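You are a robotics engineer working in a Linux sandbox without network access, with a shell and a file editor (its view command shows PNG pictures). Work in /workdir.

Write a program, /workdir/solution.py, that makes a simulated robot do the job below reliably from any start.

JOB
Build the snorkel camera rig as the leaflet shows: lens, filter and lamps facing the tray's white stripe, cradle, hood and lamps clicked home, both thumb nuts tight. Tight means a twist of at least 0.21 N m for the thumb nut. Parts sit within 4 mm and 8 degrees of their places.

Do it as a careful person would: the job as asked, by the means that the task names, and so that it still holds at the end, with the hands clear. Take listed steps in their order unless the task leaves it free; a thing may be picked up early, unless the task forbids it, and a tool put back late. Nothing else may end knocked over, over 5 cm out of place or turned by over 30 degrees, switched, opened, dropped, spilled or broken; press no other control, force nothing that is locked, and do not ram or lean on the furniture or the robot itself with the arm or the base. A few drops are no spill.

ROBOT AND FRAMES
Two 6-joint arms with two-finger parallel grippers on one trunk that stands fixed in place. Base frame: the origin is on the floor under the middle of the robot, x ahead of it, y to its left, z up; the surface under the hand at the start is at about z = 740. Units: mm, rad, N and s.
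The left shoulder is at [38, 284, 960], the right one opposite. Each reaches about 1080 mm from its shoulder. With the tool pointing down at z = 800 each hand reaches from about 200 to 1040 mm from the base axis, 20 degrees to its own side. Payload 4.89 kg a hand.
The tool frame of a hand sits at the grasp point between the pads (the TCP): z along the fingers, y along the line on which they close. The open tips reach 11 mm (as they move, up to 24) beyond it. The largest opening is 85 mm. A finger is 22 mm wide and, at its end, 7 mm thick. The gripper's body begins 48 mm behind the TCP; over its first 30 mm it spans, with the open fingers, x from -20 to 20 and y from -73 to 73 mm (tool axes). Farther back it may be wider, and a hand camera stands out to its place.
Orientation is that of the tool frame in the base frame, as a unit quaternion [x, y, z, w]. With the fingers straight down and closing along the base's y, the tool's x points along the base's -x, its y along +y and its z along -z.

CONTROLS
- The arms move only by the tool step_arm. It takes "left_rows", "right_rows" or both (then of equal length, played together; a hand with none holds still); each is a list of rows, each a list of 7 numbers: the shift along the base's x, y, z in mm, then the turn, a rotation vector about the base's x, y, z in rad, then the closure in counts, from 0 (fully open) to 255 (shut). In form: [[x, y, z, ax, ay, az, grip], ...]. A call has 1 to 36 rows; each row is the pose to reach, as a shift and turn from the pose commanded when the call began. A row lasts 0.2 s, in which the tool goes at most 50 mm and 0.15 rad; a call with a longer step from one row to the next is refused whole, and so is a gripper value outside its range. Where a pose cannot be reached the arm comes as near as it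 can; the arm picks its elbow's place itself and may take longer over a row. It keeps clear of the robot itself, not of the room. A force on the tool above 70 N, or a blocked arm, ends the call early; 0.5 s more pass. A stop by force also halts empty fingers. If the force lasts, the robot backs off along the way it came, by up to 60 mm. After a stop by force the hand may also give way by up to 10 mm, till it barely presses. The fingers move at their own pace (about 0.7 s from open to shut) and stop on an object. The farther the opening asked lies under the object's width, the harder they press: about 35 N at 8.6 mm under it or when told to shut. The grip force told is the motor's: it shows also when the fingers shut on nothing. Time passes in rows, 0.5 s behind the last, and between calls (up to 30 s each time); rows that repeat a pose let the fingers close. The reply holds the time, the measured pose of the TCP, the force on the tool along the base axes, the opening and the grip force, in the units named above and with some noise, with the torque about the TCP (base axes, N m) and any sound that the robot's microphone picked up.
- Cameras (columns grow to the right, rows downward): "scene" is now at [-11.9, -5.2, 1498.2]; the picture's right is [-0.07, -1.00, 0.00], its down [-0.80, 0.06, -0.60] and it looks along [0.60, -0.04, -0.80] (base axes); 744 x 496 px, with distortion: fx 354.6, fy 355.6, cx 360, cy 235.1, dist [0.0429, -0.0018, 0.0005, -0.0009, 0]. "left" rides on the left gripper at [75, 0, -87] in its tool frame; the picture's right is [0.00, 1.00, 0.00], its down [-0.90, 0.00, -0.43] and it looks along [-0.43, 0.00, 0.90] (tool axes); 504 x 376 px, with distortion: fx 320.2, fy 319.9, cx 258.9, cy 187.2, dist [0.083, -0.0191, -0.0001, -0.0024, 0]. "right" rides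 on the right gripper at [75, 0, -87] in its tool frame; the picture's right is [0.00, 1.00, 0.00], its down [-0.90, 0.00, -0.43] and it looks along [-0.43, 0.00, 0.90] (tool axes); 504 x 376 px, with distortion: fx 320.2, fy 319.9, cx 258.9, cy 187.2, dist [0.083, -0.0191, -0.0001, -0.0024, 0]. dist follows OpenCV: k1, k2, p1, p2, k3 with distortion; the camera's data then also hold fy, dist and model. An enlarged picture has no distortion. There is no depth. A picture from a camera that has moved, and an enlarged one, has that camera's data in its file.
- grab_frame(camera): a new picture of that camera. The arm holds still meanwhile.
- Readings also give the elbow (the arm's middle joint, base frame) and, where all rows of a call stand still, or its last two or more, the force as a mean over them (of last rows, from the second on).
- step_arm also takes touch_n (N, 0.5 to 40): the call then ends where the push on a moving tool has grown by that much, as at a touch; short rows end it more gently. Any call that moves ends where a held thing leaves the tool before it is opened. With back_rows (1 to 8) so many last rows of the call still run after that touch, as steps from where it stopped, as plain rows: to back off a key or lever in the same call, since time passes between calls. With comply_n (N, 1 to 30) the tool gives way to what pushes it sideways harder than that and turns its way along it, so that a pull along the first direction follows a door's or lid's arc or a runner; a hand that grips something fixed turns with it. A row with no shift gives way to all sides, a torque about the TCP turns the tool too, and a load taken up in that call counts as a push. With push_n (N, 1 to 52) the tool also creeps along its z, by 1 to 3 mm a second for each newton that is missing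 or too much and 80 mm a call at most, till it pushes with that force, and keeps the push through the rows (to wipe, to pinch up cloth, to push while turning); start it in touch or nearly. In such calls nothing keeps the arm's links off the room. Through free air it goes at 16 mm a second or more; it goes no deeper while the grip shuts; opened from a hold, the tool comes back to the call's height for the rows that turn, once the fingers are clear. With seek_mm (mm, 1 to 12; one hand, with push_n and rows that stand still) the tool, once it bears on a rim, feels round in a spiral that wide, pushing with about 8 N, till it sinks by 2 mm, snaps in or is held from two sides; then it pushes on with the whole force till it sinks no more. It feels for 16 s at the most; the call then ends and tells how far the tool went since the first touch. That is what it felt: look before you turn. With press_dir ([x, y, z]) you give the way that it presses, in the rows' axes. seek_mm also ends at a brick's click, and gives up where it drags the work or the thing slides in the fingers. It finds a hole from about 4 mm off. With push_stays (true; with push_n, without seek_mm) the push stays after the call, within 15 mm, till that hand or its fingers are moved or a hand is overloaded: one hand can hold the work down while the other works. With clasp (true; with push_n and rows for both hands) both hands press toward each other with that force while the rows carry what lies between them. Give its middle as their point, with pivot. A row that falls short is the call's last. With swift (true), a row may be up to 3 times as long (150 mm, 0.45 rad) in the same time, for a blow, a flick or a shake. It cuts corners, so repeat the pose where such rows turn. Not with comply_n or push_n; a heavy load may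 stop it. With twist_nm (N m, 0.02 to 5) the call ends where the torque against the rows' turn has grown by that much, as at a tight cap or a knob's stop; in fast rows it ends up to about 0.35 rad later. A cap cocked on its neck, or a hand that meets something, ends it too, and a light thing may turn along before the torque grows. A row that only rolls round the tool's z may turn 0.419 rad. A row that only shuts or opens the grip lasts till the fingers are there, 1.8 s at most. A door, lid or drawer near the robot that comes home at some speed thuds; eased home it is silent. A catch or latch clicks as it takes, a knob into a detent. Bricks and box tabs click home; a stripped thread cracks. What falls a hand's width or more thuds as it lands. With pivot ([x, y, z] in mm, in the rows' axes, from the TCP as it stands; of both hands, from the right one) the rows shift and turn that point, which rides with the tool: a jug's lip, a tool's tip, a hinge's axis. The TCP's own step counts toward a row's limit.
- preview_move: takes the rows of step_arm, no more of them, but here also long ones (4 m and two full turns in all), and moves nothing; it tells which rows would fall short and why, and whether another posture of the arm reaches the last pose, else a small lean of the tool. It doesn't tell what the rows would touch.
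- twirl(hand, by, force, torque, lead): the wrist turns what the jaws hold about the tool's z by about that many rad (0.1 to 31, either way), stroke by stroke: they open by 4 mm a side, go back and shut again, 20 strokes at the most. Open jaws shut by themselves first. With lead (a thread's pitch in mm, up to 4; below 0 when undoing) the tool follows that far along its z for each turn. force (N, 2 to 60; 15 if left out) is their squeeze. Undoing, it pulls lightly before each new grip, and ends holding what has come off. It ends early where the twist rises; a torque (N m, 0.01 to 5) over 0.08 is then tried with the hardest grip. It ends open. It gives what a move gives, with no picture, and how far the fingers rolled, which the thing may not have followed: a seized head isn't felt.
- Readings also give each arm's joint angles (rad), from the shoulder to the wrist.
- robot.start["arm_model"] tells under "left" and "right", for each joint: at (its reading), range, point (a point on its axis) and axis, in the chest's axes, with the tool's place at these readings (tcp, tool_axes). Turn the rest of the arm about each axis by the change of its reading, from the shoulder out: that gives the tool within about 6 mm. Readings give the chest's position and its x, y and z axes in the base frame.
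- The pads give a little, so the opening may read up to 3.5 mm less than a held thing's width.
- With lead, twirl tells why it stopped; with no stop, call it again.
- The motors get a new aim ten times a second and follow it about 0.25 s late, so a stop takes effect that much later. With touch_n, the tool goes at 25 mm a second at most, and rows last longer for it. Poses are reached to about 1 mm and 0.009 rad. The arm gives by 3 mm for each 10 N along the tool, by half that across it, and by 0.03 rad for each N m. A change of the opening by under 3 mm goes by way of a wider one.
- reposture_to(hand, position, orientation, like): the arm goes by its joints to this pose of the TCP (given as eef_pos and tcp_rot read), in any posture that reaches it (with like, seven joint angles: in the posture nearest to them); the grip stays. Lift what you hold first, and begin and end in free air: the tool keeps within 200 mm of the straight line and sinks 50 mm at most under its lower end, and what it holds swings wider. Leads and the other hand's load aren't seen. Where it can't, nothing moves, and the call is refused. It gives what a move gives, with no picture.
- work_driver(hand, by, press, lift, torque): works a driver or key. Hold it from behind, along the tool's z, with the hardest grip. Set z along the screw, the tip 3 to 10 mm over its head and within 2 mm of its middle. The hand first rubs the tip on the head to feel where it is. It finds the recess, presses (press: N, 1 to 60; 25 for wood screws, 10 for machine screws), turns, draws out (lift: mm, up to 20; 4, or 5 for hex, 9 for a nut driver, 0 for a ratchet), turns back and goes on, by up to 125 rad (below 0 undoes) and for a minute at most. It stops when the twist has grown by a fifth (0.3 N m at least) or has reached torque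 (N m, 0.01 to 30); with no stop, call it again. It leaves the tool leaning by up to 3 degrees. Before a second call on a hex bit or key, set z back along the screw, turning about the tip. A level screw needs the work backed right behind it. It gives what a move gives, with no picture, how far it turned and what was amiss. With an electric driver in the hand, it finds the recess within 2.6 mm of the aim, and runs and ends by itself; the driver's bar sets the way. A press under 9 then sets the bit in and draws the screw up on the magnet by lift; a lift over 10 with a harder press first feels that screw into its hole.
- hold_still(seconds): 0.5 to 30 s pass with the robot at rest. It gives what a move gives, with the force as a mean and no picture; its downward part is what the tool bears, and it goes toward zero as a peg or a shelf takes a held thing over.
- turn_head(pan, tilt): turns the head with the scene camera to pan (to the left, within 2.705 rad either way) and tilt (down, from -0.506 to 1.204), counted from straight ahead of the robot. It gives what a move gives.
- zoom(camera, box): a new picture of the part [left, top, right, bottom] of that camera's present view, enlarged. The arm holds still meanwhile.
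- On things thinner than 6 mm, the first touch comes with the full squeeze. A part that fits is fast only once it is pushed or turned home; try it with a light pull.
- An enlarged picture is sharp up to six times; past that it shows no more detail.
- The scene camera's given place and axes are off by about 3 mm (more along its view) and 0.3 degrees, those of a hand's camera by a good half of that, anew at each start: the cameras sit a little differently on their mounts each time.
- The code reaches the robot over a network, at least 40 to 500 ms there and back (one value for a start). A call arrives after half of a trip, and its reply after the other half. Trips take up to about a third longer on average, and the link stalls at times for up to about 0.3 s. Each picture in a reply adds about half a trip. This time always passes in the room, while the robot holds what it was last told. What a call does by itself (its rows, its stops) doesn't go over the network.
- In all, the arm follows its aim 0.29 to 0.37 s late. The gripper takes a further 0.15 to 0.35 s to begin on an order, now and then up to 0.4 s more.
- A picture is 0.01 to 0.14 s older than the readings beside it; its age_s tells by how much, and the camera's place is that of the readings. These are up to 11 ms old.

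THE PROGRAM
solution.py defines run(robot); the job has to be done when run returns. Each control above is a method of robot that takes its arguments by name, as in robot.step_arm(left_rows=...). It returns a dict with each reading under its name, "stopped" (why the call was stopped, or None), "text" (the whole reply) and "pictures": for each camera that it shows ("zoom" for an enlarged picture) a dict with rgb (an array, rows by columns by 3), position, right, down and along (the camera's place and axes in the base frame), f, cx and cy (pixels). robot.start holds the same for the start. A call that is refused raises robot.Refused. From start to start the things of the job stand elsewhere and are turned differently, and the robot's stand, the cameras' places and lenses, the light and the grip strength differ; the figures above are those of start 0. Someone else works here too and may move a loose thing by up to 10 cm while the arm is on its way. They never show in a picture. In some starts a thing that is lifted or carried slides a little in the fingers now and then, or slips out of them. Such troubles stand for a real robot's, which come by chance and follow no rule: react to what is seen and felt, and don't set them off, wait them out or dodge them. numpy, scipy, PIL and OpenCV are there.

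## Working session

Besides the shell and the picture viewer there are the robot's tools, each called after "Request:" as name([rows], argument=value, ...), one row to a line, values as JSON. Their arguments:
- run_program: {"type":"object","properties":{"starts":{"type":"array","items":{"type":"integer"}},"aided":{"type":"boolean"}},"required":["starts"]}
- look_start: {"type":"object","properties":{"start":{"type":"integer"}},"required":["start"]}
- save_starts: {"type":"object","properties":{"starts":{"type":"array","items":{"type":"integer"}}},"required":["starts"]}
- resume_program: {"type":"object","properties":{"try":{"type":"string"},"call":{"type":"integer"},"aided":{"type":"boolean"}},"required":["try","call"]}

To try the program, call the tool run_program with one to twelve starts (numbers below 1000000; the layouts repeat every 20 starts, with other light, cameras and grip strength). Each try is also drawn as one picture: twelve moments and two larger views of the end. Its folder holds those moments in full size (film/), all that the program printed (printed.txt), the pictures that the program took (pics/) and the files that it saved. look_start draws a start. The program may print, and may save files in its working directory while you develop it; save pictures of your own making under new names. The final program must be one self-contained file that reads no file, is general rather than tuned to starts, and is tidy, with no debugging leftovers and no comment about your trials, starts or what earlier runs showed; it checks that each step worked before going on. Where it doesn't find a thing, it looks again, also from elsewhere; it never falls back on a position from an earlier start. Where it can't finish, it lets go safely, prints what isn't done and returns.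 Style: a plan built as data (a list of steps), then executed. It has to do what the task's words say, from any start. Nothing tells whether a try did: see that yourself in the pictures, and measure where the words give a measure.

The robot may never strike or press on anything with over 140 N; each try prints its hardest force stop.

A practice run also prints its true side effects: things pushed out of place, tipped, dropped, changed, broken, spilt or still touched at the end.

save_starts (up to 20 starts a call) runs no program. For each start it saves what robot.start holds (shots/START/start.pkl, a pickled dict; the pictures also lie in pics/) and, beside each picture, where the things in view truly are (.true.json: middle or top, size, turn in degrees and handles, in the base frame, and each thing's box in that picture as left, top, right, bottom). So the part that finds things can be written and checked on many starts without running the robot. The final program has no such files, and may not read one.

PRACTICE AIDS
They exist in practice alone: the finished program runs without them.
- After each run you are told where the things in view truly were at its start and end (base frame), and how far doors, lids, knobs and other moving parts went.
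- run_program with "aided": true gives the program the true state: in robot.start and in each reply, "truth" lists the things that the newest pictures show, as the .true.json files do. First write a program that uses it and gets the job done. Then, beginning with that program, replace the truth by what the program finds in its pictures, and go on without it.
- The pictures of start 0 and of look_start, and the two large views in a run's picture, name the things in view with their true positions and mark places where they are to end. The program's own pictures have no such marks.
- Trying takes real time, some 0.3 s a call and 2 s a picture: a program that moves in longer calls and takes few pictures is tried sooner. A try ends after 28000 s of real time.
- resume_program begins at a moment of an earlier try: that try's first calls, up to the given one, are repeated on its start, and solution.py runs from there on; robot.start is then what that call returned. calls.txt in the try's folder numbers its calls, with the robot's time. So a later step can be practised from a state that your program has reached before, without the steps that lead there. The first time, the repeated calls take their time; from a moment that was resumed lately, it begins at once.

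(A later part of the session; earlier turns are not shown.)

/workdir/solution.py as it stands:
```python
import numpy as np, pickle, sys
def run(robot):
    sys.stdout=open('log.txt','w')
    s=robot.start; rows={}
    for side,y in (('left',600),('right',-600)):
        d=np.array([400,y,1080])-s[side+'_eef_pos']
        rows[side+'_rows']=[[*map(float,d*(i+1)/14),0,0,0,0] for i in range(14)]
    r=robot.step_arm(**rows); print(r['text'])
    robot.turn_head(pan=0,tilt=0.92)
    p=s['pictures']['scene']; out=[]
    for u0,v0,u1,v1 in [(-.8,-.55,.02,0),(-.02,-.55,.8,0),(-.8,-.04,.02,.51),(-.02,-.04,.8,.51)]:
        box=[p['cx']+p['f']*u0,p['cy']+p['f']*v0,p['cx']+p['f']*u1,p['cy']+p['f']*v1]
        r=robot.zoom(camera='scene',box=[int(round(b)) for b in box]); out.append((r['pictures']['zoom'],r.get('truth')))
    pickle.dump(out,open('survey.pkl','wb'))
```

```bash
cd /workdir; cat src/10_geometry.py src/20_parts.py src/21_gripper.py
```

```text
import itertools
from dataclasses import dataclass, field
from functools import cached_property, lru_cache

import cv2
import numpy as np
from scipy.spatial import ConvexHull
from scipy.spatial.transform import Rotation

# ----------------------------------------------------------------------------
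# Poses (4 x 4 matrices; mm and rad)
# ----------------------------------------------------------------------------

X, Y, Z = np.eye(3)


def pose(shift=(0, 0, 0), turn=(0, 0, 0)):
    T = np.eye(4)
    T[:3, :3] = cv2.Rodrigues(np.array(turn, float))[0]
    T[:3, 3] = shift
    return T


def frame(origin, x, y, z):
    T = np.eye(4)
    T[:3] = np.column_stack([x, y, z, origin])
    return T


def inverse(T):
    return frame(-T[:3, :3].T @ T[:3, 3], *T[:3, :3])


def apply(T, points):
    return np.asarray(points, float) @ T[:3, :3].T + T[:3, 3]


def shifted(T, by):
    return pose(by) @ T


def turn_between(A, B):
    """Rotation vector, in base axes, that takes pose A to pose B."""
    return Rotation.from_matrix(B[:3, :3] @ A[:3, :3].T).as_rotvec()


def heading(T):
    return np.arctan2(T[1, 0], T[0, 0])


def wrap(angle):
    return (angle + np.pi) % (2 * np.pi) - np.pi


def norm(v, axis=-1):
    return np.linalg.norm(v, axis=axis)


def unit(v):
    return v / (norm(v)[..., None] + 1e-12)


# ----------------------------------------------------------------------------
# Shapes: unions of convex solids, less their hollows
# ----------------------------------------------------------------------------

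class Solid:
    """A convex solid with a paint, and sample points along its edges."""

    def __init__(self, corners, paint, hollow=False, spacing=1.5):
        hull = ConvexHull(corners)
        self.corners, self.paint, self.hollow = corners, paint, hollow
        self.facets, self.normals = hull.simplices, hull.equations[:, :3]
        self.planes = np.unique(hull.equations.round(5) + 0.0, axis=0)
        i, k = np.nonzero(hull.neighbors > np.arange(len(hull.simplices))[:, None])
        sides = np.stack([self.normals[i], self.normals[hull.neighbors[i, k]]], 1)
        ends = np.stack([hull.simplices[i, (k + 1) % 3], hull.simplices[i, (k + 2) % 3]], 1)
        bent = (sides[:, 0] * sides[:, 1]).sum(1) < 0.9999
        sides, ends = sides[bent], ends[bent]
        along = corners[ends[:, 1]] - corners[ends[:, 0]]
        count = np.maximum(1, (norm(along) / spacing).round()).astype(int)
        edge = np.repeat(np.arange(len(ends)), count)
        self.ends = ends[edge]
        self.share = np.concatenate([(np.arange(n) + 0.5) / n for n in count])[:, None]
        self.points = corners[self.ends[:, 0]] + self.share * along[edge]
        self.tangents, self.lengths = unit(along)[edge], (norm(along) / count)[edge]
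        self.sides = -sides[edge] if hollow else sides[edge]
        self.crease = (self.sides[:, 0] * self.sides[:, 1]).sum(1) < 0.8

    def moved(self, T):
        return Solid(apply(T, self.corners), self.paint, self.hollow)

    def span(self, starts, eye, grow):
        """Where the lines from the starts (0) to the eye (1) enter and leave the solid."""
        height = starts @ self.planes[:, :3].T + self.planes[:, 3] - grow
        rise = (eye - starts) @ self.planes[:, :3].T + 1e-9
        at = -height / rise
        return np.where(rise < 0, at, 0).max(1).clip(0), np.where(rise > 0, at, 1).min(1).clip(None, 1)

    def scatter(self, count):
        """Evenly spread points on the surface, with their normals and the area that each stands for."""
        a, b, c = self.corners[self.facets].transpose(1, 0, 2)
        areas = np.cumsum(norm(np.cross(b - a, c - a)) / 2)
        k = np.arange(count) + 0.5
        facet = np.searchsorted(areas, k / count * areas[-1])
        out, across = np.sqrt(k * 0.7548777 % 1)[:, None], (k * 0.5698403 % 1)[:, None]
        points = a[facet] + out * ((b - a)[facet] + across * (c - b)[facet])
        return points, self.normals[facet] * (-1 if self.hollow else 1), np.full(count, areas[-1] / count)

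    def distance(self, points):
        return (points @ self.planes[:, :3].T + self.planes[:, 3]).max(-1)


def block(paint, x, y, z, radius=0.0, bevel=(0, 0), soft=False, axis=2, **more):
    """A box over the ranges x, y, z, its edges along the axis rounded, its two ends bevelled or soft."""
    ranges = np.roll([x, y, z], 2 - axis, 0).astype(float)
    middle, half = ranges.mean(1), np.ptp(ranges, axis=1) / 2
    steps = 1 if radius == 0 else 4 if radius < 3.5 else 7 if radius < 12 else 10
    corners = []
    for sign, size in zip((-1, 1), bevel):
        for slope in np.linspace(0, np.pi / 2, 1 if size == 0 else 4 if soft else 2):
            inset, level = size * (1 - np.cos(slope)), sign * (half[2] - size * (1 - np.sin(slope)))
            r = max(radius - inset, 0)
            for quarter, towards in enumerate([(1, 1), (-1, 1), (-1, -1), (1, -1)]):
                for a in (quarter + np.linspace(0, 1, steps)) * np.pi / 2:
                    rim = (half[:2] - inset - r) * towards + r * np.array([np.cos(a), np.sin(a)])
                    corners.append([*rim, level])
    return Solid(np.roll(middle + corners, axis - 2, 1), paint, **more)


def disc(paint, radius, span, at=(0, 0), axis=2, **more):
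    """A cylinder along the axis; `at` is its place in the two other coordinates."""
    ranges = [(c - radius, c + radius) for c in at]
    ranges.insert(axis, span)
    return block(paint, *ranges, radius=radius, axis=axis, **more)


def both(half, middle=0.0):
    return middle - half, middle + half


DIRECTIONS = unit(np.array([d for d in itertools.product(range(-2, 3), repeat=3) if np.abs(d).max() == 2], float))


class Shape:
    def __init__(self, *solids):
        self.solids = solids
        self.filled = [s for s in solids if not s.hollow]
        self.hollows = [s for s in solids if s.hollow]
        self.corners = np.vstack([s.corners for s in self.filled])
        self.low, self.high = self.corners.min(0), self.corners.max(0)
        self.middle = (self.low + self.high) / 2
        self.radius = norm(self.corners - self.middle).max()
        for name in ("points", "tangents", "lengths", "sides", "crease"):
            setattr(self, name, np.concatenate([getattr(s, name) for s in solids]))

    def hides(self, points, eye, slack=0.15):
        """Which points the shape hides from the eye (all in the shape's frame)."""
        hidden = np.zeros(len(points), bool)
        gaps = [s.span(points, eye, slack) for s in self.hollows]
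        for solid in self.filled:
            enter, leave = solid.span(points, eye, -slack)
            through = enter < leave
            for gap_enter, gap_leave in gaps:
                through &= ~((gap_enter <= enter) & (leave <= gap_leave))
            hidden |= through
        return hidden

    def outline(self, eye):
        """Indices of the edge samples that show from the eye, as creases or as contours."""
        facing = np.einsum("nkd,nd->nk", self.sides, eye - self.points) > 0
        drawn = np.flatnonzero(np.where(self.crease, facing.any(1), facing[:, 0] != facing[:, 1]))
        return drawn[~self.hides(self.points[drawn], eye)]

    @cached_property
    def skin(self):
        """Points on the surface in mixed order, their paints, and the area that each shows towards DIRECTIONS."""
        counts = [int(np.clip(12 * np.sqrt(s.scatter(1)[2][0]), 200, 1500)) for s in self.solids]
        points, normals, areas = map(np.concatenate, zip(*[s.scatter(n) for s, n in zip(self.solids, counts)]))
        paints = np.repeat([s.paint for s in self.solids], counts)
        real = self.holds(points - 0.05 * normals) & ~self.holds(points + 0.05 * normals)
        order = np.random.default_rng(0).permutation(np.flatnonzero(real))
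        points, paints = points[order], paints[order]
        shown = np.maximum(DIRECTIONS @ normals[order].T, 0) * areas[order]
        for direction, area in zip(DIRECTIONS, shown):
            area[area > 0] *= ~self.hides(points[area > 0], self.middle + 2000 * direction)
        return points, paints, shown.astype(np.float32)

    def holds(self, points):
        return (self.distance(points) < 0) & np.all([s.distance(points) > 0 for s in self.hollows], 0)

    def distance(self, points):
        return np.min([s.distance(points) for s in self.filled], 0)


# ----------------------------------------------------------------------------
# The things. Each has its origin under its middle, z up and its front at -y.
# ----------------------------------------------------------------------------

POST_X, POST_TOP, DECK = 118.0, 164.0, 14.0
RAIL_X = -6.45


def ring(paint, radius, height, bevel, bore):
    return Shape(disc(paint, radius, (0, height), bevel=(bevel, bevel)), disc(paint, bore, (0, height), hollow=True))


SHAPES = {
    "leaflet": Shape(
        Solid(np.array([(x, y + back, z) for x in both(210) for y, z in ((-98, 6), (50.5, 263)) for back in (0, 4)]), "paper"),
        Solid(np.array([(x, y, z) for x in both(150) for y, z in ((-92, 0), (100, 0), (40, 220))]), "dark")),
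    "tray": Shape(
        block("blue", both(145), both(41.5), (2, DECK), 16),
        block("white", both(125), (-41, -33), (DECK - 1, DECK + 0.2)),
        block("dark", both(21.5), both(10.5), (DECK, 18.6)),
        *[disc("steel", 4, (DECK, POST_TOP), (x, 0), bevel=(0, 1)) for x in both(POST_X)]),
    "cradle": Shape(
        block("dark", both(45.8), both(24.1), (0, 10), 1),
        block("white", both(30), (-24.5, -23), (2, 8.5)),
        block("dark", both(40.8), both(19.8), (10, 24), 4.2),
        block("dark", (-37.15, 24.15), both(16.65), (10.2, 24), hollow=True),
        block("dark", (27.2, 37.4), both(16.65), (10.2, 24), hollow=True)),
    "camera": Shape(
        block("dark", both(29.4), both(15.3), (0, 13.9), 1.5, (1.5, 1.5), soft=True),
        block("white", both(29.2), (-10.4, 15.4), (2, 41.8), 3.1, (0, 3.1), soft=True),
        block("dark", both(25), (15, 15.6), (3, 37)),
        disc("dark", 11.9, (-14.5, -10.4), (0, 28), axis=1),
        disc("red", 5, (41, 42.8), (-16.05, 2.55))),
    "insert": Shape(block("mint", both(4), both(15.6), (0, 40.2), 2, (2, 2), soft=True)),
    "hood": Shape(
        block("glass", both(44.5), both(23.6), (0, 47), 3.4),
        block("glass", both(44.7), both(23.8), (47, 48.7)),
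        block("dark", both(23.2, RAIL_X), (-31, -23.8), (2, 42)),
        block("dark", both(20.65, RAIL_X), (-29, -23.7), (5, 42), hollow=True),
        block("dark", both(16.2, RAIL_X), (-31, -23.6), (5, 42), hollow=True),
        block("dark", (8.25, 35.7), both(6.8), (48.7, 61.8), 1, (0, 1), soft=True)),
    "filter": Shape(block("red", both(19.5), both(1.5), (0, 58))),
    "stand": Shape(block("wood", both(35.9), both(39.9), (0, 17.9), 4)),
    "weight": ring("brass", 21, 12, 1, 4.7),
    "grip": ring("dark", 14.5, 72, 2.1, 4.6),
    "bar": Shape(
        block("blue", both(138), both(14), (0, 10)),
        *[disc("blue", 5.1, (0, 10), (x, 0), hollow=True) for x in both(POST_X)]),
    "float": ring("orange", 26, 28, 3.8, 4.75),
    "nut": ring("steel", 15, 14, 1, 4.5),
    "lamp": Shape(
        disc("dark", 10.5, (0, 13.5)),
        block("yellow", both(17.8), both(21), (13.5, 43), 5.5, (5.5, 5.5), soft=True),
        disc("dark", 13, (-24.8, -21), (0, 28.3), axis=1),
        disc("dark", 4.9, (42, 43.9), (0, 10))),
}

# The hand, in its tool frame.
LENS_MOUNT = frame((75, 0, -87.5), Y, unit(np.array([-0.9028, 0, -0.43])), unit(np.array([-0.43, 0, 0.9028])))
PALM = [block("hand", both(20), both(40), (-100, -48)),
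        block("hand", (-56, -28), both(19), (-130, -79)),
        disc("hand", 41, (-205, -100))]
LENS_BOX = Solid(apply(LENS_MOUNT, list(itertools.product(both(19), both(18), (-32, -0.5)))), "hand")


def fingertip(opening):
    """How far the tips reach beyond the TCP at this opening."""
    return np.sqrt(57.15 ** 2 - (opening / 2 - 5.2) ** 2) - 32.6


def fingers(opening):
    inner, tip = opening / 2, fingertip(opening)
    link = [(inner + 2, tip - 38), (inner + 30, tip - 45), (72, 0.37 * (85 - opening) - 98), (8, -95)]
    solids = []
    for s in (-1, 1):
        solids += [block("hand", both(11), sorted((s * inner, s * (inner + 7.5))), (tip - 38, tip)),
                   block("hand", both(9), sorted((s * (inner + 7), s * (inner + 15))), (tip - 42, tip - 6)),
                   Solid(np.array([(x, s * y, z) for x in both(19.5) for y, z in link]), "hand")]
    return solids
```

```bash
cd /workdir; cat src/30_fit.py src/31_paint.py; cat dev/build.py dev/data.py dev/p4.py
```

```text
# ----------------------------------------------------------------------------
# Fitting shapes to the edges in pictures
# ----------------------------------------------------------------------------

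def sample(image, uv):
    uv = uv.astype(np.float32)
    flat = uv.reshape(-1, 2)
    rows = np.resize(flat, (-(-len(flat) // 1024), 1024, 2))
    values = cv2.remap(image, rows, None, cv2.INTER_LINEAR)
    return values.reshape(rows.size // 2, -1)[:len(flat)].reshape(*uv.shape[:-1], -1)


class View:
    """An enlarged picture (these have no distortion) with its camera's pose."""

    def __init__(self, picture, mount=np.eye(4)):
        axes = np.column_stack([picture["right"], picture["down"], picture["along"]])
        self.told = frame(picture["position"], *Rotation.from_matrix(axes).as_matrix().T)
        self.camera = self.told @ mount
        self.rgb = np.asarray(picture["rgb"], np.float32)
        self.f, self.centre = picture["f"], np.array([picture["cx"], picture["cy"]]) - 0.5
        self.size = np.array(self.rgb.shape[1::-1])
        self.blockers = []
        self._slopes = {}

    def pixels(self, local):
        return self.f * local[..., :2] / np.maximum(local[..., 2:], 1) + self.centre

    def project(self, points):
        return self.pixels(apply(inverse(self.camera), points))

    def inside(self, uv, margin=0):
        return ((uv >= margin) & (uv <= self.size - 1 - margin)).all(-1)

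    def at_height(self, uv, z):
        flat = (np.asarray(uv, float) - self.centre) / self.f
        rays = np.concatenate([flat, np.ones_like(flat[..., :1])], -1) @ self.camera[:3, :3].T
        return self.camera[:3, 3] + rays * (z - self.camera[2, 3]) / np.minimum(rays[..., 2:], -1e-3)

    def silhouette(self, shape, T):
        mask = np.zeros(self.size[::-1], np.uint8)
        for solid in shape.filled:
            cv2.fillConvexPoly(mask, cv2.convexHull(self.project(apply(T, solid.corners)).clip(-2e4, 2e4).round().astype(np.int32)), 1)
        return cv2.dilate(mask, np.ones((3, 3))) > 0

    def blocked(self, points):
        """Which of these points (base frame) lie behind a known thing."""
        hidden = np.zeros(len(points), bool)
        eye = self.camera[:3, 3]
        rays = unit(points - eye)
        for shape, T in self.blockers:
            near = norm(np.cross(rays, apply(T, shape.middle) - eye)) < shape.radius
            if near.any():
                hidden[near] |= shape.hides(apply(inverse(T), points[near]), apply(inverse(T), eye), 0.0)
        return hidden

    def edge_strength(self, uv, normals, blur):
        """How sharply the colour changes across (and not along) a line at these pixels."""
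        if blur not in self._slopes:
            smooth = cv2.GaussianBlur(np.log(self.rgb + 25), (0, 0), blur)
            self._slopes[blur] = [cv2.Sobel(smooth, -1, *order) * blur / 8 for order in ((1, 0), (0, 1))]
        du, dv = (sample(slope, uv) for slope in self._slopes[blur])
        nu, nv = normals[..., :1], normals[..., 1:]
        return np.maximum(norm(du * nu + dv * nv) - norm(du * nv - dv * nu), 0)

    def edges(self, shape, T, margin=4):
        """The shape's edge samples that this picture should show."""
        index = shape.outline(apply(inverse(T), self.camera[:3, 3]))
        points = apply(T, shape.points[index])
        return index[self.inside(self.project(points), margin) & ~self.blocked(points)]

    def edge_lines(self, shape, seen_as, index):
        """Pixels, their normals and their lengths in mm, of edge samples of a shape posed in the camera's frame."""
        local = apply(seen_as, shape.points[index])
        uv = self.pixels(local)
        along = self.pixels(local + 0.1 * shape.tangents[index] @ seen_as[:3, :3].T) - uv
        scale = local[:, 2] / self.f
        return uv, unit(along[:, ::-1] * (1, -1)), shape.lengths[index] * norm(along) * scale / 0.1, scale


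class Match:
    """The picture's edges near those of a shape: for each sample, the peaks across its line."""

    def __init__(self, view, shape, seen_as, reach):
        self.view, self.shape = view, shape
        self.index = view.edges(shape, view.camera @ seen_as)
        self.uv, self.normals, self.weight, self.scale = view.edge_lines(shape, seen_as, self.index)
        self.peaks = self.strength = np.zeros((0, 1))
        if len(self.index):
            span = int(np.clip(reach / np.median(self.scale), 2, 40)) + 1
            steps = np.arange(-span, span + 1.0)
            s = view.edge_strength(self.uv[:, None] + steps[:, None] * self.normals[:, None], self.normals[:, None], 1.0)
            before, at, after = s[:, :-2], s[:, 1:-1], s[:, 2:]
            is_peak = (at > before) & (at >= after)
            between = (before - after) / np.minimum(2 * (before - 2 * at + after), -1e-6)
            self.peaks = (steps[1:-1] + between * is_peak) * self.scale[:, None]
            self.strength = is_peak * at ** 2 / (at ** 2 + 0.04 ** 2)

    def offsets(self, seen_as):
        uv = self.view.pixels(apply(seen_as, self.shape.points[self.index]))
        return ((uv - self.uv) * self.normals).sum(1) * self.scale

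    def pull(self, offsets, spread):
        """For each sample: how far off its edge lies (mm), and how sure that is (0 to 1)."""
        gaps = self.peaks - offsets[:, None]
        odds = self.strength * np.exp(-0.5 * (gaps / np.maximum(spread, 0.6 * self.scale[:, None])) ** 2)
        total = odds.sum(1)
        return (odds * gaps).sum(1) / (total + 1e-9), total / (total + 0.15)


def fit(sightings, sigma, spreads=(1.6, 0.9, 0.5, 0.3), start=None):
    """Finds the parameters x (prior: zero, with these sigmas) that best lay shapes on the pictures' edges.

    sightings(x) lists (view, shape, pose in the camera's frame). Returns x and the share of the edges found.
    """
    sigma = np.asarray(sigma, float)
    x = np.zeros(len(sigma)) if start is None else np.array(start, float)
    found = 0.0
    for spread in spreads:
        matches = [Match(*seen, 2.5 * spread + 0.5) for seen in sightings(x)]
        weight = np.concatenate([m.weight for m in matches])
        if weight.sum() < 10:
            return x, 0.0

        def offsets(x):
            return [m.offsets(seen[2]) for m, seen in zip(matches, sightings(x))]

        here = np.concatenate(offsets(x))
        slopes = np.array([(np.concatenate(offsets(x + 1e-4 * d)) - here) / 1e-4 for d in np.eye(len(x))]).T
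        for _ in range(5):
            gap, sure = np.concatenate([m.pull(o, spread) for m, o in zip(matches, offsets(x))], 1)
            weighted = slopes.T * weight * sure / (0.5 + spread) ** 2
            x = x + np.linalg.solve(weighted @ slopes + np.diag(sigma ** -2), weighted @ gap - x / sigma ** 2)
        found = weight @ sure / weight.sum()
    return x, found




def stitch(pictures):
    """One picture out of several enlarged ones of a camera that stood still."""
    f = pictures[0]["f"]
    spans = np.array([(np.array([(0, 0), p["rgb"].shape[1::-1]]) - (p["cx"], p["cy"])) * f / p["f"] for p in pictures])
    low, high = spans[:, 0].min(0), spans[:, 1].max(0)
    size = tuple((high - low).astype(int))
    total, weight = 0.0, 1e-9
    for picture, span in zip(pictures, spans):
        scale = f / picture["f"]
        warp = np.column_stack([np.eye(2) * scale, span[0] - low + (scale - 1) / 2])
        inset = np.minimum.outer(*[np.minimum(np.arange(n), np.arange(n)[::-1]) for n in picture["rgb"].shape[:2]])
        share = cv2.warpAffine(inset.clip(0.01, 30).astype(np.float32) ** 2, warp, size)[..., None]
        total = total + share * cv2.warpAffine(picture["rgb"], warp, size, borderMode=cv2.BORDER_REPLICATE)
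        weight = weight + share
    return dict(pictures[0], rgb=total / weight, cx=-low[0], cy=-low[1])
# ----------------------------------------------------------------------------
# Finding shapes by their colours
# ----------------------------------------------------------------------------

# How each paint looks, against the table's colour: means and spreads of (brightness, redness, blueness).
PAINTS = {
    "table": [((0, 0, 0), (0.1, 0.018, 0.022)), ((-0.25, 0.01, -0.01), (0.3, 0.03, 0.04))],
    "blue": [((-0.75, -0.65, 0.6), (0.35, 0.15, 0.13)), ((0, -0.45, 0.35), (0.4, 0.2, 0.2))],
    "brass": [((-0.7, 0.19, -0.72), (0.35, 0.06, 0.2)), ((0.1, 0.1, -0.5), (0.3, 0.07, 0.25))],
    "yellow": [((-0.35, 0.09, -1.05), (0.2, 0.05, 0.2)), ((-0.7, 0.13, -0.8), (0.4, 0.07, 0.3))],
    "orange": [((-0.6, 0.72, -0.85), (0.25, 0.12, 0.2)), ((-1.1, 0.72, -0.55), (0.4, 0.18, 0.25))],
    "red": [((-1.2, 1.2, -0.1), (0.4, 0.45, 0.15)), ((-0.7, 0.65, 0), (0.4, 0.2, 0.13))],
    "dark": [((-1.8, -0.02, 0.06), (0.4, 0.08, 0.1)), ((-0.95, -0.1, 0.17), (0.3, 0.05, 0.08))],
    "glass": [((-0.38, -0.13, 0.08), (0.17, 0.04, 0.04)), ((-0.5, -0.18, 0.1), (0.3, 0.07, 0.06))],
    "mint": [((-0.05, -0.25, -0.1), (0.2, 0.07, 0.06)), ((-0.5, -0.22, -0.18), (0.35, 0.1, 0.1))],
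    "steel": [((-0.1, -0.03, 0.09), (0.3, 0.035, 0.035)), ((-0.55, 0.02, 0.02), (0.25, 0.035, 0.05))],
    "white": [((0.25, -0.08, 0.13), (0.17, 0.035, 0.045)), ((-0.4, -0.03, 0.06), (0.3, 0.04, 0.05))],
    "wood": [((-0.3, 0.16, -0.19), (0.2, 0.035, 0.05)), ((-0.9, 0.2, -0.27), (0.35, 0.05, 0.07))],
}


def grid(*axes):
    return np.stack(np.meshgrid(*axes, indexing="ij"), -1).reshape(-1, len(axes))


def planar(moves):
    """Poses for rows of (x, y, turn about z)."""
    poses = np.tile(np.eye(4), (len(moves), 1, 1))
    poses[:, :2, 3] = moves[:, :2]
    poses[:, 0, 0] = poses[:, 1, 1] = np.cos(moves[:, 2])
    poses[:, 1, 0] = np.sin(moves[:, 2])
    poses[:, 0, 1] = -poses[:, 1, 0]
    return poses


class Colours:
    """For each pixel of a view, the evidence for each paint."""

    def __init__(self, view, table_colour):
        self.view = view
        shade = np.log(cv2.GaussianBlur(view.rgb, (0, 0), 0.8) + 12) - table_colour.astype(np.float32)
        look = np.dstack([shade.mean(2), shade[..., 0] - shade[..., 1], shade[..., 2] - shade[..., 1]])
        odds = {paint: sum((1 + (((look - np.float32(mean)) / np.float32(spread)) ** 2).sum(2) / 8) ** -5.5
                           / np.float32(np.prod(spread)) for mean, spread in looks) for paint, looks in PAINTS.items()}
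        other = odds["table"] + 0.05 * sum(odds.values()) + 0.3
        self.bare = odds["table"] > 0.5 * sum(odds.values()) + 30
        self.evidence = {paint: np.log((odds[paint] + 0.1) / other).clip(-2, 2) for paint in PAINTS}
        self.evidence["paper"] = np.maximum(self.evidence["steel"], 0) - 2 * self.bare
        self.open = np.ones(self.bare.shape, np.uint8)

    def cover(self, shape, T):
        """Leaves out the pixels that a known thing explains."""
        self.open[self.view.silhouette(shape, T)] = 0

    def score(self, shape, poses, count=None):
        """For each pose, the evidence summed over the shape's visible skin, and that skin's area (mm2)."""
        points, paints, shown = shape.skin
        seen_as = (inverse(self.view.camera) @ poses).astype(np.float32)
        towards = -np.einsum("nij,ni->nj", seen_as[:, :3, :3], seen_as[:, :3, 3]) - shape.middle
        areas = shown[(towards @ DIRECTIONS.T).argmax(1), :count] * len(points) / len(points[:count])
        local = points[:count].astype(np.float32) @ seen_as[:, :3, :3].transpose(0, 2, 1) + seen_as[:, None, :3, 3]
        uv = self.view.pixels(local).round()
        u, v = uv.clip(0, self.view.size - 1).astype(int).transpose(2, 0, 1)
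        areas = areas * self.view.inside(uv) * self.open[v, u]
        total = 0
        for paint in set(paints[:count]):
            k = np.flatnonzero(paints[:count] == paint)
            total = total + (areas[:, k] * self.evidence[paint][v[:, k], u[:, k]]).sum(1)
        return total, areas.sum(1)

    def climb(self, shape, T, plane, reach, turn):
        """The best pose within a reach and a turn of T, moving in the xy-plane of the frame `plane`."""
        step = np.array([1, 1, 0]) * max(reach / 4, 2) + (0, 0, min(turn / 3, 12 / shape.radius, 0.3) + 1e-9)
        shifts = np.arange(-round(reach / step[0]), round(reach / step[0]) + 1)
        turns = np.arange(-round(turn / step[2]), round(turn / step[2]) + 1)
        moves, best = grid(shifts, shifts, turns) * step, np.zeros(3)
        for count in (200, 400, 600, 1200, None):
            best = (best + moves)[self.score(shape, plane @ planar(best + moves) @ inverse(plane) @ T, count)[0].argmax()]
            step = step / 2
            near = (-2, -1, 0, 1, 2) if count == 200 else (-1, 0, 1)
            moves = grid(near, near, near if turn else (0,)) * step
        return plane @ planar(best[None])[0] @ inverse(plane) @ T

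    def spots(self, shape, height, count):
        """Places on a level plane where the shape's paints gather."""
        _, paints, shown = shape.skin
        share = {paint: shown[:, paints == paint].sum() / shown.sum() for paint in set(paints)}
        heat = sum(s * self.evidence[paint].clip(0) for paint, s in share.items()) * self.open
        distance = norm(self.view.at_height(self.view.size / 2, height) - self.view.camera[:3, 3])
        size = 0.4 * shape.radius * self.view.f / distance
        shrink = max(1, int(size / 3))
        heat = cv2.GaussianBlur(cv2.blur(heat, (shrink, shrink))[::shrink, ::shrink], (0, 0), size / shrink)
        v, u = np.nonzero((heat == cv2.dilate(heat, np.ones((7, 7)))) & (heat > 0.3 * heat.max() + 1e-3))
        return self.view.at_height(np.column_stack([u, v])[np.argsort(-heat[v, u])[:count]] * shrink, height)
import glob,sys
def source(upto='99'):
    return '\n\n'.join(open(f).read().strip('\n')+'\n' for f in sorted(glob.glob('/workdir/src/*.py')) if f.split('/')[-1][:2]<=upto)
def load(upto='99'):
    import types
    m=types.ModuleType('sol'); sys.modules['sol']=m
    open('/tmp/sol_%s.py'%upto,'w').write(source(upto))
    exec(compile(source(upto),'/tmp/sol_%s.py'%upto,'exec'),m.__dict__); return m
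if __name__=='__main__':
    s=source()
    if len(sys.argv)>1: s+='\n\n'+open(sys.argv[1]).read()
    open('/workdir/solution.py','w').write(s); print(s.count('\n'),'lines')
import pickle,glob,json,numpy as np
NAMES={'camera tray':'tray','snorkel camera':'camera','anti-fog insert':'insert','dive filter':'filter','bridge bar':'bar','trim weight':'weight','hand grip':'grip','foam float':'float','housing cradle':'cradle','housing hood':'hood','thumb nut':'nut','dive lamp':'lamp','filter block':'stand','leaflet':'leaflet'}
def tiles(s):
    return pickle.load(open(glob.glob(f'/workdir/runs/01[567]_start{s}/survey.pkl')[0],'rb'))
def truth(s):
    al=[t for p,T in tiles(s) for t in T]
    for f in glob.glob(f'/workdir/shots/{s}/pics/*.true.json'):
        j=json.load(open(f)); al+=j if isinstance(j,list) else j.get('things',[])
    out=[]
    for t in al:
        if not any(o['name']==t['name'] and np.linalg.norm(np.subtract(o['centre'],t['centre']))<5 for o in out): out.append(t)
    return out
def poses(m,s):
    out=[]
    for t in truth(s):
        k=NAMES[t['name']]; sh=m.SHAPES[k]
        R=m.pose(turn=[0,0,np.radians(t['yaw'])])
        T=m.pose(t['centre'])@R@m.pose(-sh.middle)
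        T[2,3]=746 if k in('insert','filter') else 740
        out.append((k,T))
    f=[T for k,T in out if k=='filter'][0]
    out.append(('stand',f@m.pose([0,23,-6])))
    return out
def draw(m,v,items,scale=1,img=None):
    import cv2
    im=cv2.resize((255*(v.rgb/255)**.75).astype(np.uint8),None,fx=scale,fy=scale,interpolation=cv2.INTER_CUBIC) if img is None else img
    for sh,T,*c in items:
        idx=sh.outline(m.apply(m.inverse(T),v.camera[:3,3]))
        uv=((v.project(m.apply(T,sh.points[idx]))+.5)*scale-.5).round().astype(int)
        ok=(uv>=0).all(1)&(uv<im.shape[1::-1]).all(1)
        im[uv[ok,1],uv[ok,0]]=c[0] if c else (255,0,255)
    return im
import sys,time; sys.path.insert(0,'dev')
from data import *; from sheet import *; import build,cv2
m=build.load('31'); M=pickle.load(open('dev/scene_mounts.pkl','rb'))
SH=dict(m.SHAPES)
SH['stand']=m.Shape(*SH['stand'].solids,*[s.moved(m.pose([0,-23,6])) for s in SH['filter'].solids],*[s.moved(m.pose([0,15.8,6])) for s in SH['insert'].solids])
ims=[]
for s in eval(sys.argv[1]):
    t0=time.time()
    v=m.View(m.stitch([p for p,_ in tiles(s)]),m.pose(M[s][:3],M[s][3:])); P=poses(m,s)
    lg=np.log(v.rgb+12); g=np.mgrid[450:800:10,-450:450:10].reshape(2,-1).T
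    med=np.median(m.sample(lg,v.project(np.c_[g,np.full(len(g),740)])),0); c=m.Colours(v,med)
    n,l,st,_=cv2.connectedComponentsWithStats(cv2.erode(c.bare.astype(np.uint8),np.ones((5,5)))); L=np.argwhere(l==1+st[1:,4].argmax())[:,::-1]
    c.open[:]=0; cv2.fillConvexPoly(c.open,cv2.convexHull(L.astype(np.int32)),1)
    got=[]; line=''
    for k in 'leaflet tray bar stand hood cradle camera lamp lamp float float weight weight grip grip nut nut'.split():
        sh=SH[k]; R=[]
        for p in c.spots(sh,740+sh.middle[2],4):
            T=m.pose([*p[:2],740]); T=c.climb(sh,T,T,max(12,.6*sh.radius),0 if k in('float','weight','grip','nut') else np.pi)
            sc,ar=c.score(sh,T[None]); R.append((sc[0],ar[0],T))
        R.sort(key=lambda r:-r[0]); sc,ar,T=R[0]
        x,found=m.fit(lambda x:[(v,sh,m.inverse(v.camera)@T@m.pose([x[0],x[1],0],[0,0,x[2]]))],[4,4,.1],spreads=(3,2,1.2,.7))
        T=T@m.pose([x[0],x[1],0],[0,0,x[2]])
        c.cover(sh,T); got.append((sh,T)); v.blockers.append((sh,T))
        e=min([(m.norm(B[:2,3]-T[:2,3]),np.degrees(m.wrap(m.heading(B)-m.heading(T)))) for a,B in P if a==k] or [(0,0)])
        line+=' %s %.1f/%.1f'%(k[:3],sc/ar,found)+('' if e[0]<2 else ' D%.0f'%e[0])+('' if abs(e[1])<4 or k in('float','weight','grip','nut','bar') else ' A%.0f'%e[1])
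    print(s,line,'%.0fs'%(time.time()-t0),flush=True)
    ims.append(draw(m,v,got)[:700,200:1250])
sheet(ims[:4],'pics/a.png',cols=2,gamma=1,scale=0.8)
```

```bash
cd /workdir; cat dev/mech.py dev/base0.py dev/sheet.py dev/pics.py; cat solution.py; ls runs/014_start0 runs/010_start0 | head -60; ls runs/010_start0/pics | wc -l
```

```text
import numpy as np, sys, time
from scipy.spatial.transform import Rotation as Rot
def Rz(a): return Rot.from_rotvec([0,0,a]).as_matrix()
def Ry(a): return Rot.from_rotvec([0,a,0]).as_matrix()
DOWN=np.diag([-1.,1,-1])
def toolR(yaw,tilt=0): return Rz(np.radians(yaw))@DOWN@Ry(np.radians(tilt))
def tip(w): return np.sqrt(57.15**2-(w/2-5.2)**2)-32.6
def G(w): return int(np.clip(round(255*(1-w/85)),0,255))
class H:
    last=None
    def __init__(s,robot,side,g=0): s.r=robot; s.side=side; H.last=robot.start; s.g=g
    @property
    def p(s): return np.array(H.last[s.side+'_eef_pos'])
    @property
    def R(s): return Rot.from_quat(H.last[s.side+'_tcp_rot']).as_matrix()
    def log(s,tag):
        l=H.last; ex={k:v for k,v in l.items() if not(k.startswith(('left_','right_','chest','head')) or 'joints allow' in k or k in('text','clock','pictures','truth','stopped'))}
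        print(tag,s.p,'F',l[s.side+'_ft_force'],'T',l[s.side+'_ft_torque'],'w',l[s.side+'_gripper_width'],l[s.side+'_grip_force'],l['stopped'],ex or '',l['clock'],flush=True)
    def go(s,p,R=None,g=None,step=45,hold=0,tag=None,**kw):
        p=np.array(p,float); R=s.R if R is None else R; g=s.g if g is None else g
        d=p-s.p; rv=Rot.from_matrix(R@s.R.T).as_rotvec()
        n=int(max(1,np.ceil(np.linalg.norm(d)/step),np.ceil(np.linalg.norm(rv)/0.14)))
        rows=[[*map(float,d*(i+1)/n),*map(float,rv*(i+1)/n),g] for i in range(n)]; rows+=[rows[-1]]*hold
        H.last=s.r.step_arm(**{s.side+'_rows':rows},**kw); s.g=g
        if tag or H.last['stopped']: s.log(tag)
    def servo(s,p,R,tag='servo'):
        for i in range(6):
            e=s.p-p
            if np.linalg.norm(e[:2])<.45 and abs(e[2])<1: break
            s.go(p,R)
        print(' ',tag,i,(s.p-p).round(1),Rot.from_matrix(s.R@R.T).as_rotvec().round(3))
    def pic(s): s.r.zoom(camera=s.side,box=[110,100,410,324])
    def pick(s,xy,floor,w,yaw,tilt=0,off=0,clear=8,Z=990):
        R=toolR(yaw,tilt); t=np.radians(abs(tilt)); sh=11*np.cos(t)*(1-abs(tilt)/45); h=Rz(np.radians(yaw))@[-1,0,0]
        p=np.array([*xy,740+floor])+h*(sh+off)-R@[11,0,tip(w)]
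        s.go([*s.p[:2],Z]); s.go([*p[:2],Z],R,g=G(w+2*clear)); s.go(p+[0,0,35],R); s.servo(p+[0,0,35],R); s.go(p,R,step=8,touch_n=8,tag='down'); s.servo(p,R)
        s.go(s.p,R,g=255,tag='shut'); s.rel=s.R.T@(np.array([*xy,740])-s.p); s.w=w
        s.go(s.p+[0,0,60],R,step=20,hold=3,tag='lift'); s.pic(); s.go([*s.p[:2],Z],R)
    def over(s,xy,entry,yaw,tilt=0,Z=990):
        R=toolR(yaw,tilt); s.base=np.array([*xy,740])-R@s.rel; s.Rp=R
        s.go([*s.base[:2],Z],R); s.go(s.base+[0,0,entry+4],R,step=25); s.servo(s.base+[0,0,entry+4],R); s.pic()
    def down(s,z,n=6,step=4,**kw):
        s.go(s.base+[0,0,z],s.Rp,step=step,touch_n=n,tag='insert',**kw); print('   z',(s.p-s.base).round(1))
    def press(s,n):
        H.last=s.r.step_arm(**{s.side+'_rows':[[0,0,0,0,0,0,s.g]]*10},push_n=n); s.log('press %g'%n); print('   z',(s.p-s.base).round(1))
    def release(s,clear=4,Z=990):
        s.go(s.p,g=G(s.w+2*clear),tag='open'); s.go(s.p+[0,0,50],step=15); s.pic(); s.go([*s.p[:2],Z])
def tray(x,y): return (569.3+y,10-x)
def seek(s,mm=2,n=6):
    H.last=s.r.step_arm(**{s.side+'_rows':[[0,0,0,0,0,0,255]]*3},push_n=n,seek_mm=mm,press_dir=[0,0,-1]); s.log('seek'); print('   z',(s.p-s.base).round(1))
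def lower(s,z,c=2):
    for k in range(4):
        d=s.p[2]-s.base[2]-z+3; n=int(np.clip(d/5,1,36))
        H.last=s.r.step_arm(**{s.side+'_rows':[[0,0,-d*(i+1)/n,0,0,0,255] for i in range(n)]},touch_n=5,**({'comply_n':c} if c else {})); s.log('lower'); print('   z',(s.p-s.base).round(1), Rot.from_matrix(s.R@s.Rp.T).as_rotvec().round(3))
        h=s.p[2]-s.base[2]
        if h<z+2: return
        s.pic()
        if min(abs(h-164),abs(h-136))<2: seek(s,2.5)
    raise SystemExit
import numpy as np, pickle, time
from scipy.spatial.transform import Rotation as Rot
def Rz(a): return Rot.from_rotvec([0,0,a]).as_matrix()
def Ry(a): return Rot.from_rotvec([0,a,0]).as_matrix()
DOWN=np.diag([-1.,1,-1])
def toolR(yaw,tilt=0): return Rz(yaw)@DOWN@Ry(tilt)
class H:
    def __init__(s,robot,side):
        s.r=robot; s.side=side; s.last=robot.start
        s.p=np.array(robot.start[side+'_eef_pos']); s.R=Rot.from_quat(robot.start[side+'_tcp_rot']).as_matrix(); s.g=0
    def meas(s):
        return np.array(s.last[s.side+'_eef_pos']),Rot.from_quat(s.last[s.side+'_tcp_rot']).as_matrix()
    def go(s,p,R=None,g=None,step=40,hold=1,**kw):
        p=np.array(p,float); R=s.R if R is None else R; g=s.g if g is None else g
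        d=p-s.p; rv=Rot.from_matrix(R@s.R.T).as_rotvec()
        n=int(max(1,np.ceil(np.linalg.norm(d)/step),np.ceil(np.linalg.norm(rv)/0.14)))
        rows=[[*map(float,d*(i+1)/n),*map(float,rv*(i+1)/n),g] for i in range(n)]
        rows+= [rows[-1]]*hold
        t=time.time()
        s.last=s.r.step_arm(**{s.side+'_rows':rows},**kw)
        s.p=p; s.R=R; s.g=g
        mp,mR=s.meas()
        print(s.side,'go',p.round(1),'err',(mp-p).round(2),Rot.from_matrix(mR@R.T).as_rotvec().round(4),'F',s.last[s.side+'_ft_force'],'w',s.last[s.side+'_gripper_width'],s.last['stopped'],list(s.last.get('pictures',{})),'clk',s.last['clock'],'rt %.1f'%(time.time()-t))
        if s.last['stopped']: s.p,s.R=mp,mR
        return s.last
CAM=np.array([75,0,-87.]); AX=np.array([-0.43,0,0.903])
def view(h,target,yaw,tilt,dist):
    R=toolR(yaw,tilt); p=np.array(target)-R@(CAM+AX*dist)
    return p,R
import numpy as np
from PIL import Image
def sheet(ims,path,cols=3,gamma=0.7,scale=1):
    h=max(i.shape[0] for i in ims); w=max(i.shape[1] for i in ims)
    rows=(len(ims)+cols-1)//cols
    W=np.zeros((rows*h,cols*w,3),np.uint8)
    for k,i in enumerate(ims):
        W[k//cols*h:k//cols*h+i.shape[0],k%cols*w:k%cols*w+i.shape[1]]=(255*(i/255.)**gamma).astype(np.uint8)
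    im=Image.fromarray(W)
    if scale!=1: im=im.resize((int(im.width*scale),int(im.height*scale)),Image.LANCZOS)
    im.save(path)
import sys,glob; sys.path.insert(0,'/workdir/dev')
from sheet import *
d=sorted(glob.glob(f'/workdir/runs/{int(sys.argv[1]):03d}_*'))[-1]
f=[x for x in sorted(glob.glob(d+'/pics/*.png')) if '/000_' not in x]
sel=eval('f['+(sys.argv[2] if len(sys.argv)>2 else ':')+']')
print([x.split('/')[-1][:-4] for x in sel])
ims=[np.array(Image.open(x).convert('RGB').resize((504,376))) for x in sel]
cols=int(sys.argv[3]) if len(sys.argv)>3 else 4
sheet(ims,'/workdir/pics/a.png',cols=cols,scale=min(1,1500/504/cols))
import numpy as np, pickle, sys
def run(robot):
    sys.stdout=open('log.txt','w')
    s=robot.start; rows={}
    for side,y in (('left',600),('right',-600)):
        d=np.array([400,y,1080])-s[side+'_eef_pos']
        rows[side+'_rows']=[[*map(float,d*(i+1)/14),0,0,0,0] for i in range(14)]
    r=robot.step_arm(**rows); print(r['text'])
    robot.turn_head(pan=0,tilt=0.92)
    p=s['pictures']['scene']; out=[]
    for u0,v0,u1,v1 in [(-.8,-.55,.02,0),(-.02,-.55,.8,0),(-.8,-.04,.02,.51),(-.02,-.04,.8,.51)]:
        box=[p['cx']+p['f']*u0,p['cy']+p['f']*v0,p['cx']+p['f']*u1,p['cy']+p['f']*v1]
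        r=robot.zoom(camera='scene',box=[int(round(b)) for b in box]); out.append((r['pictures']['zoom'],r.get('truth')))
    pickle.dump(out,open('survey.pkl','wb'))
runs/010_start0:
calls.txt
film
film.png
log.txt
pics
printed.txt
solution.py

runs/014_start0:
calls.txt
film
film.png
log.txt
pics
printed.txt
solution.py
14
```

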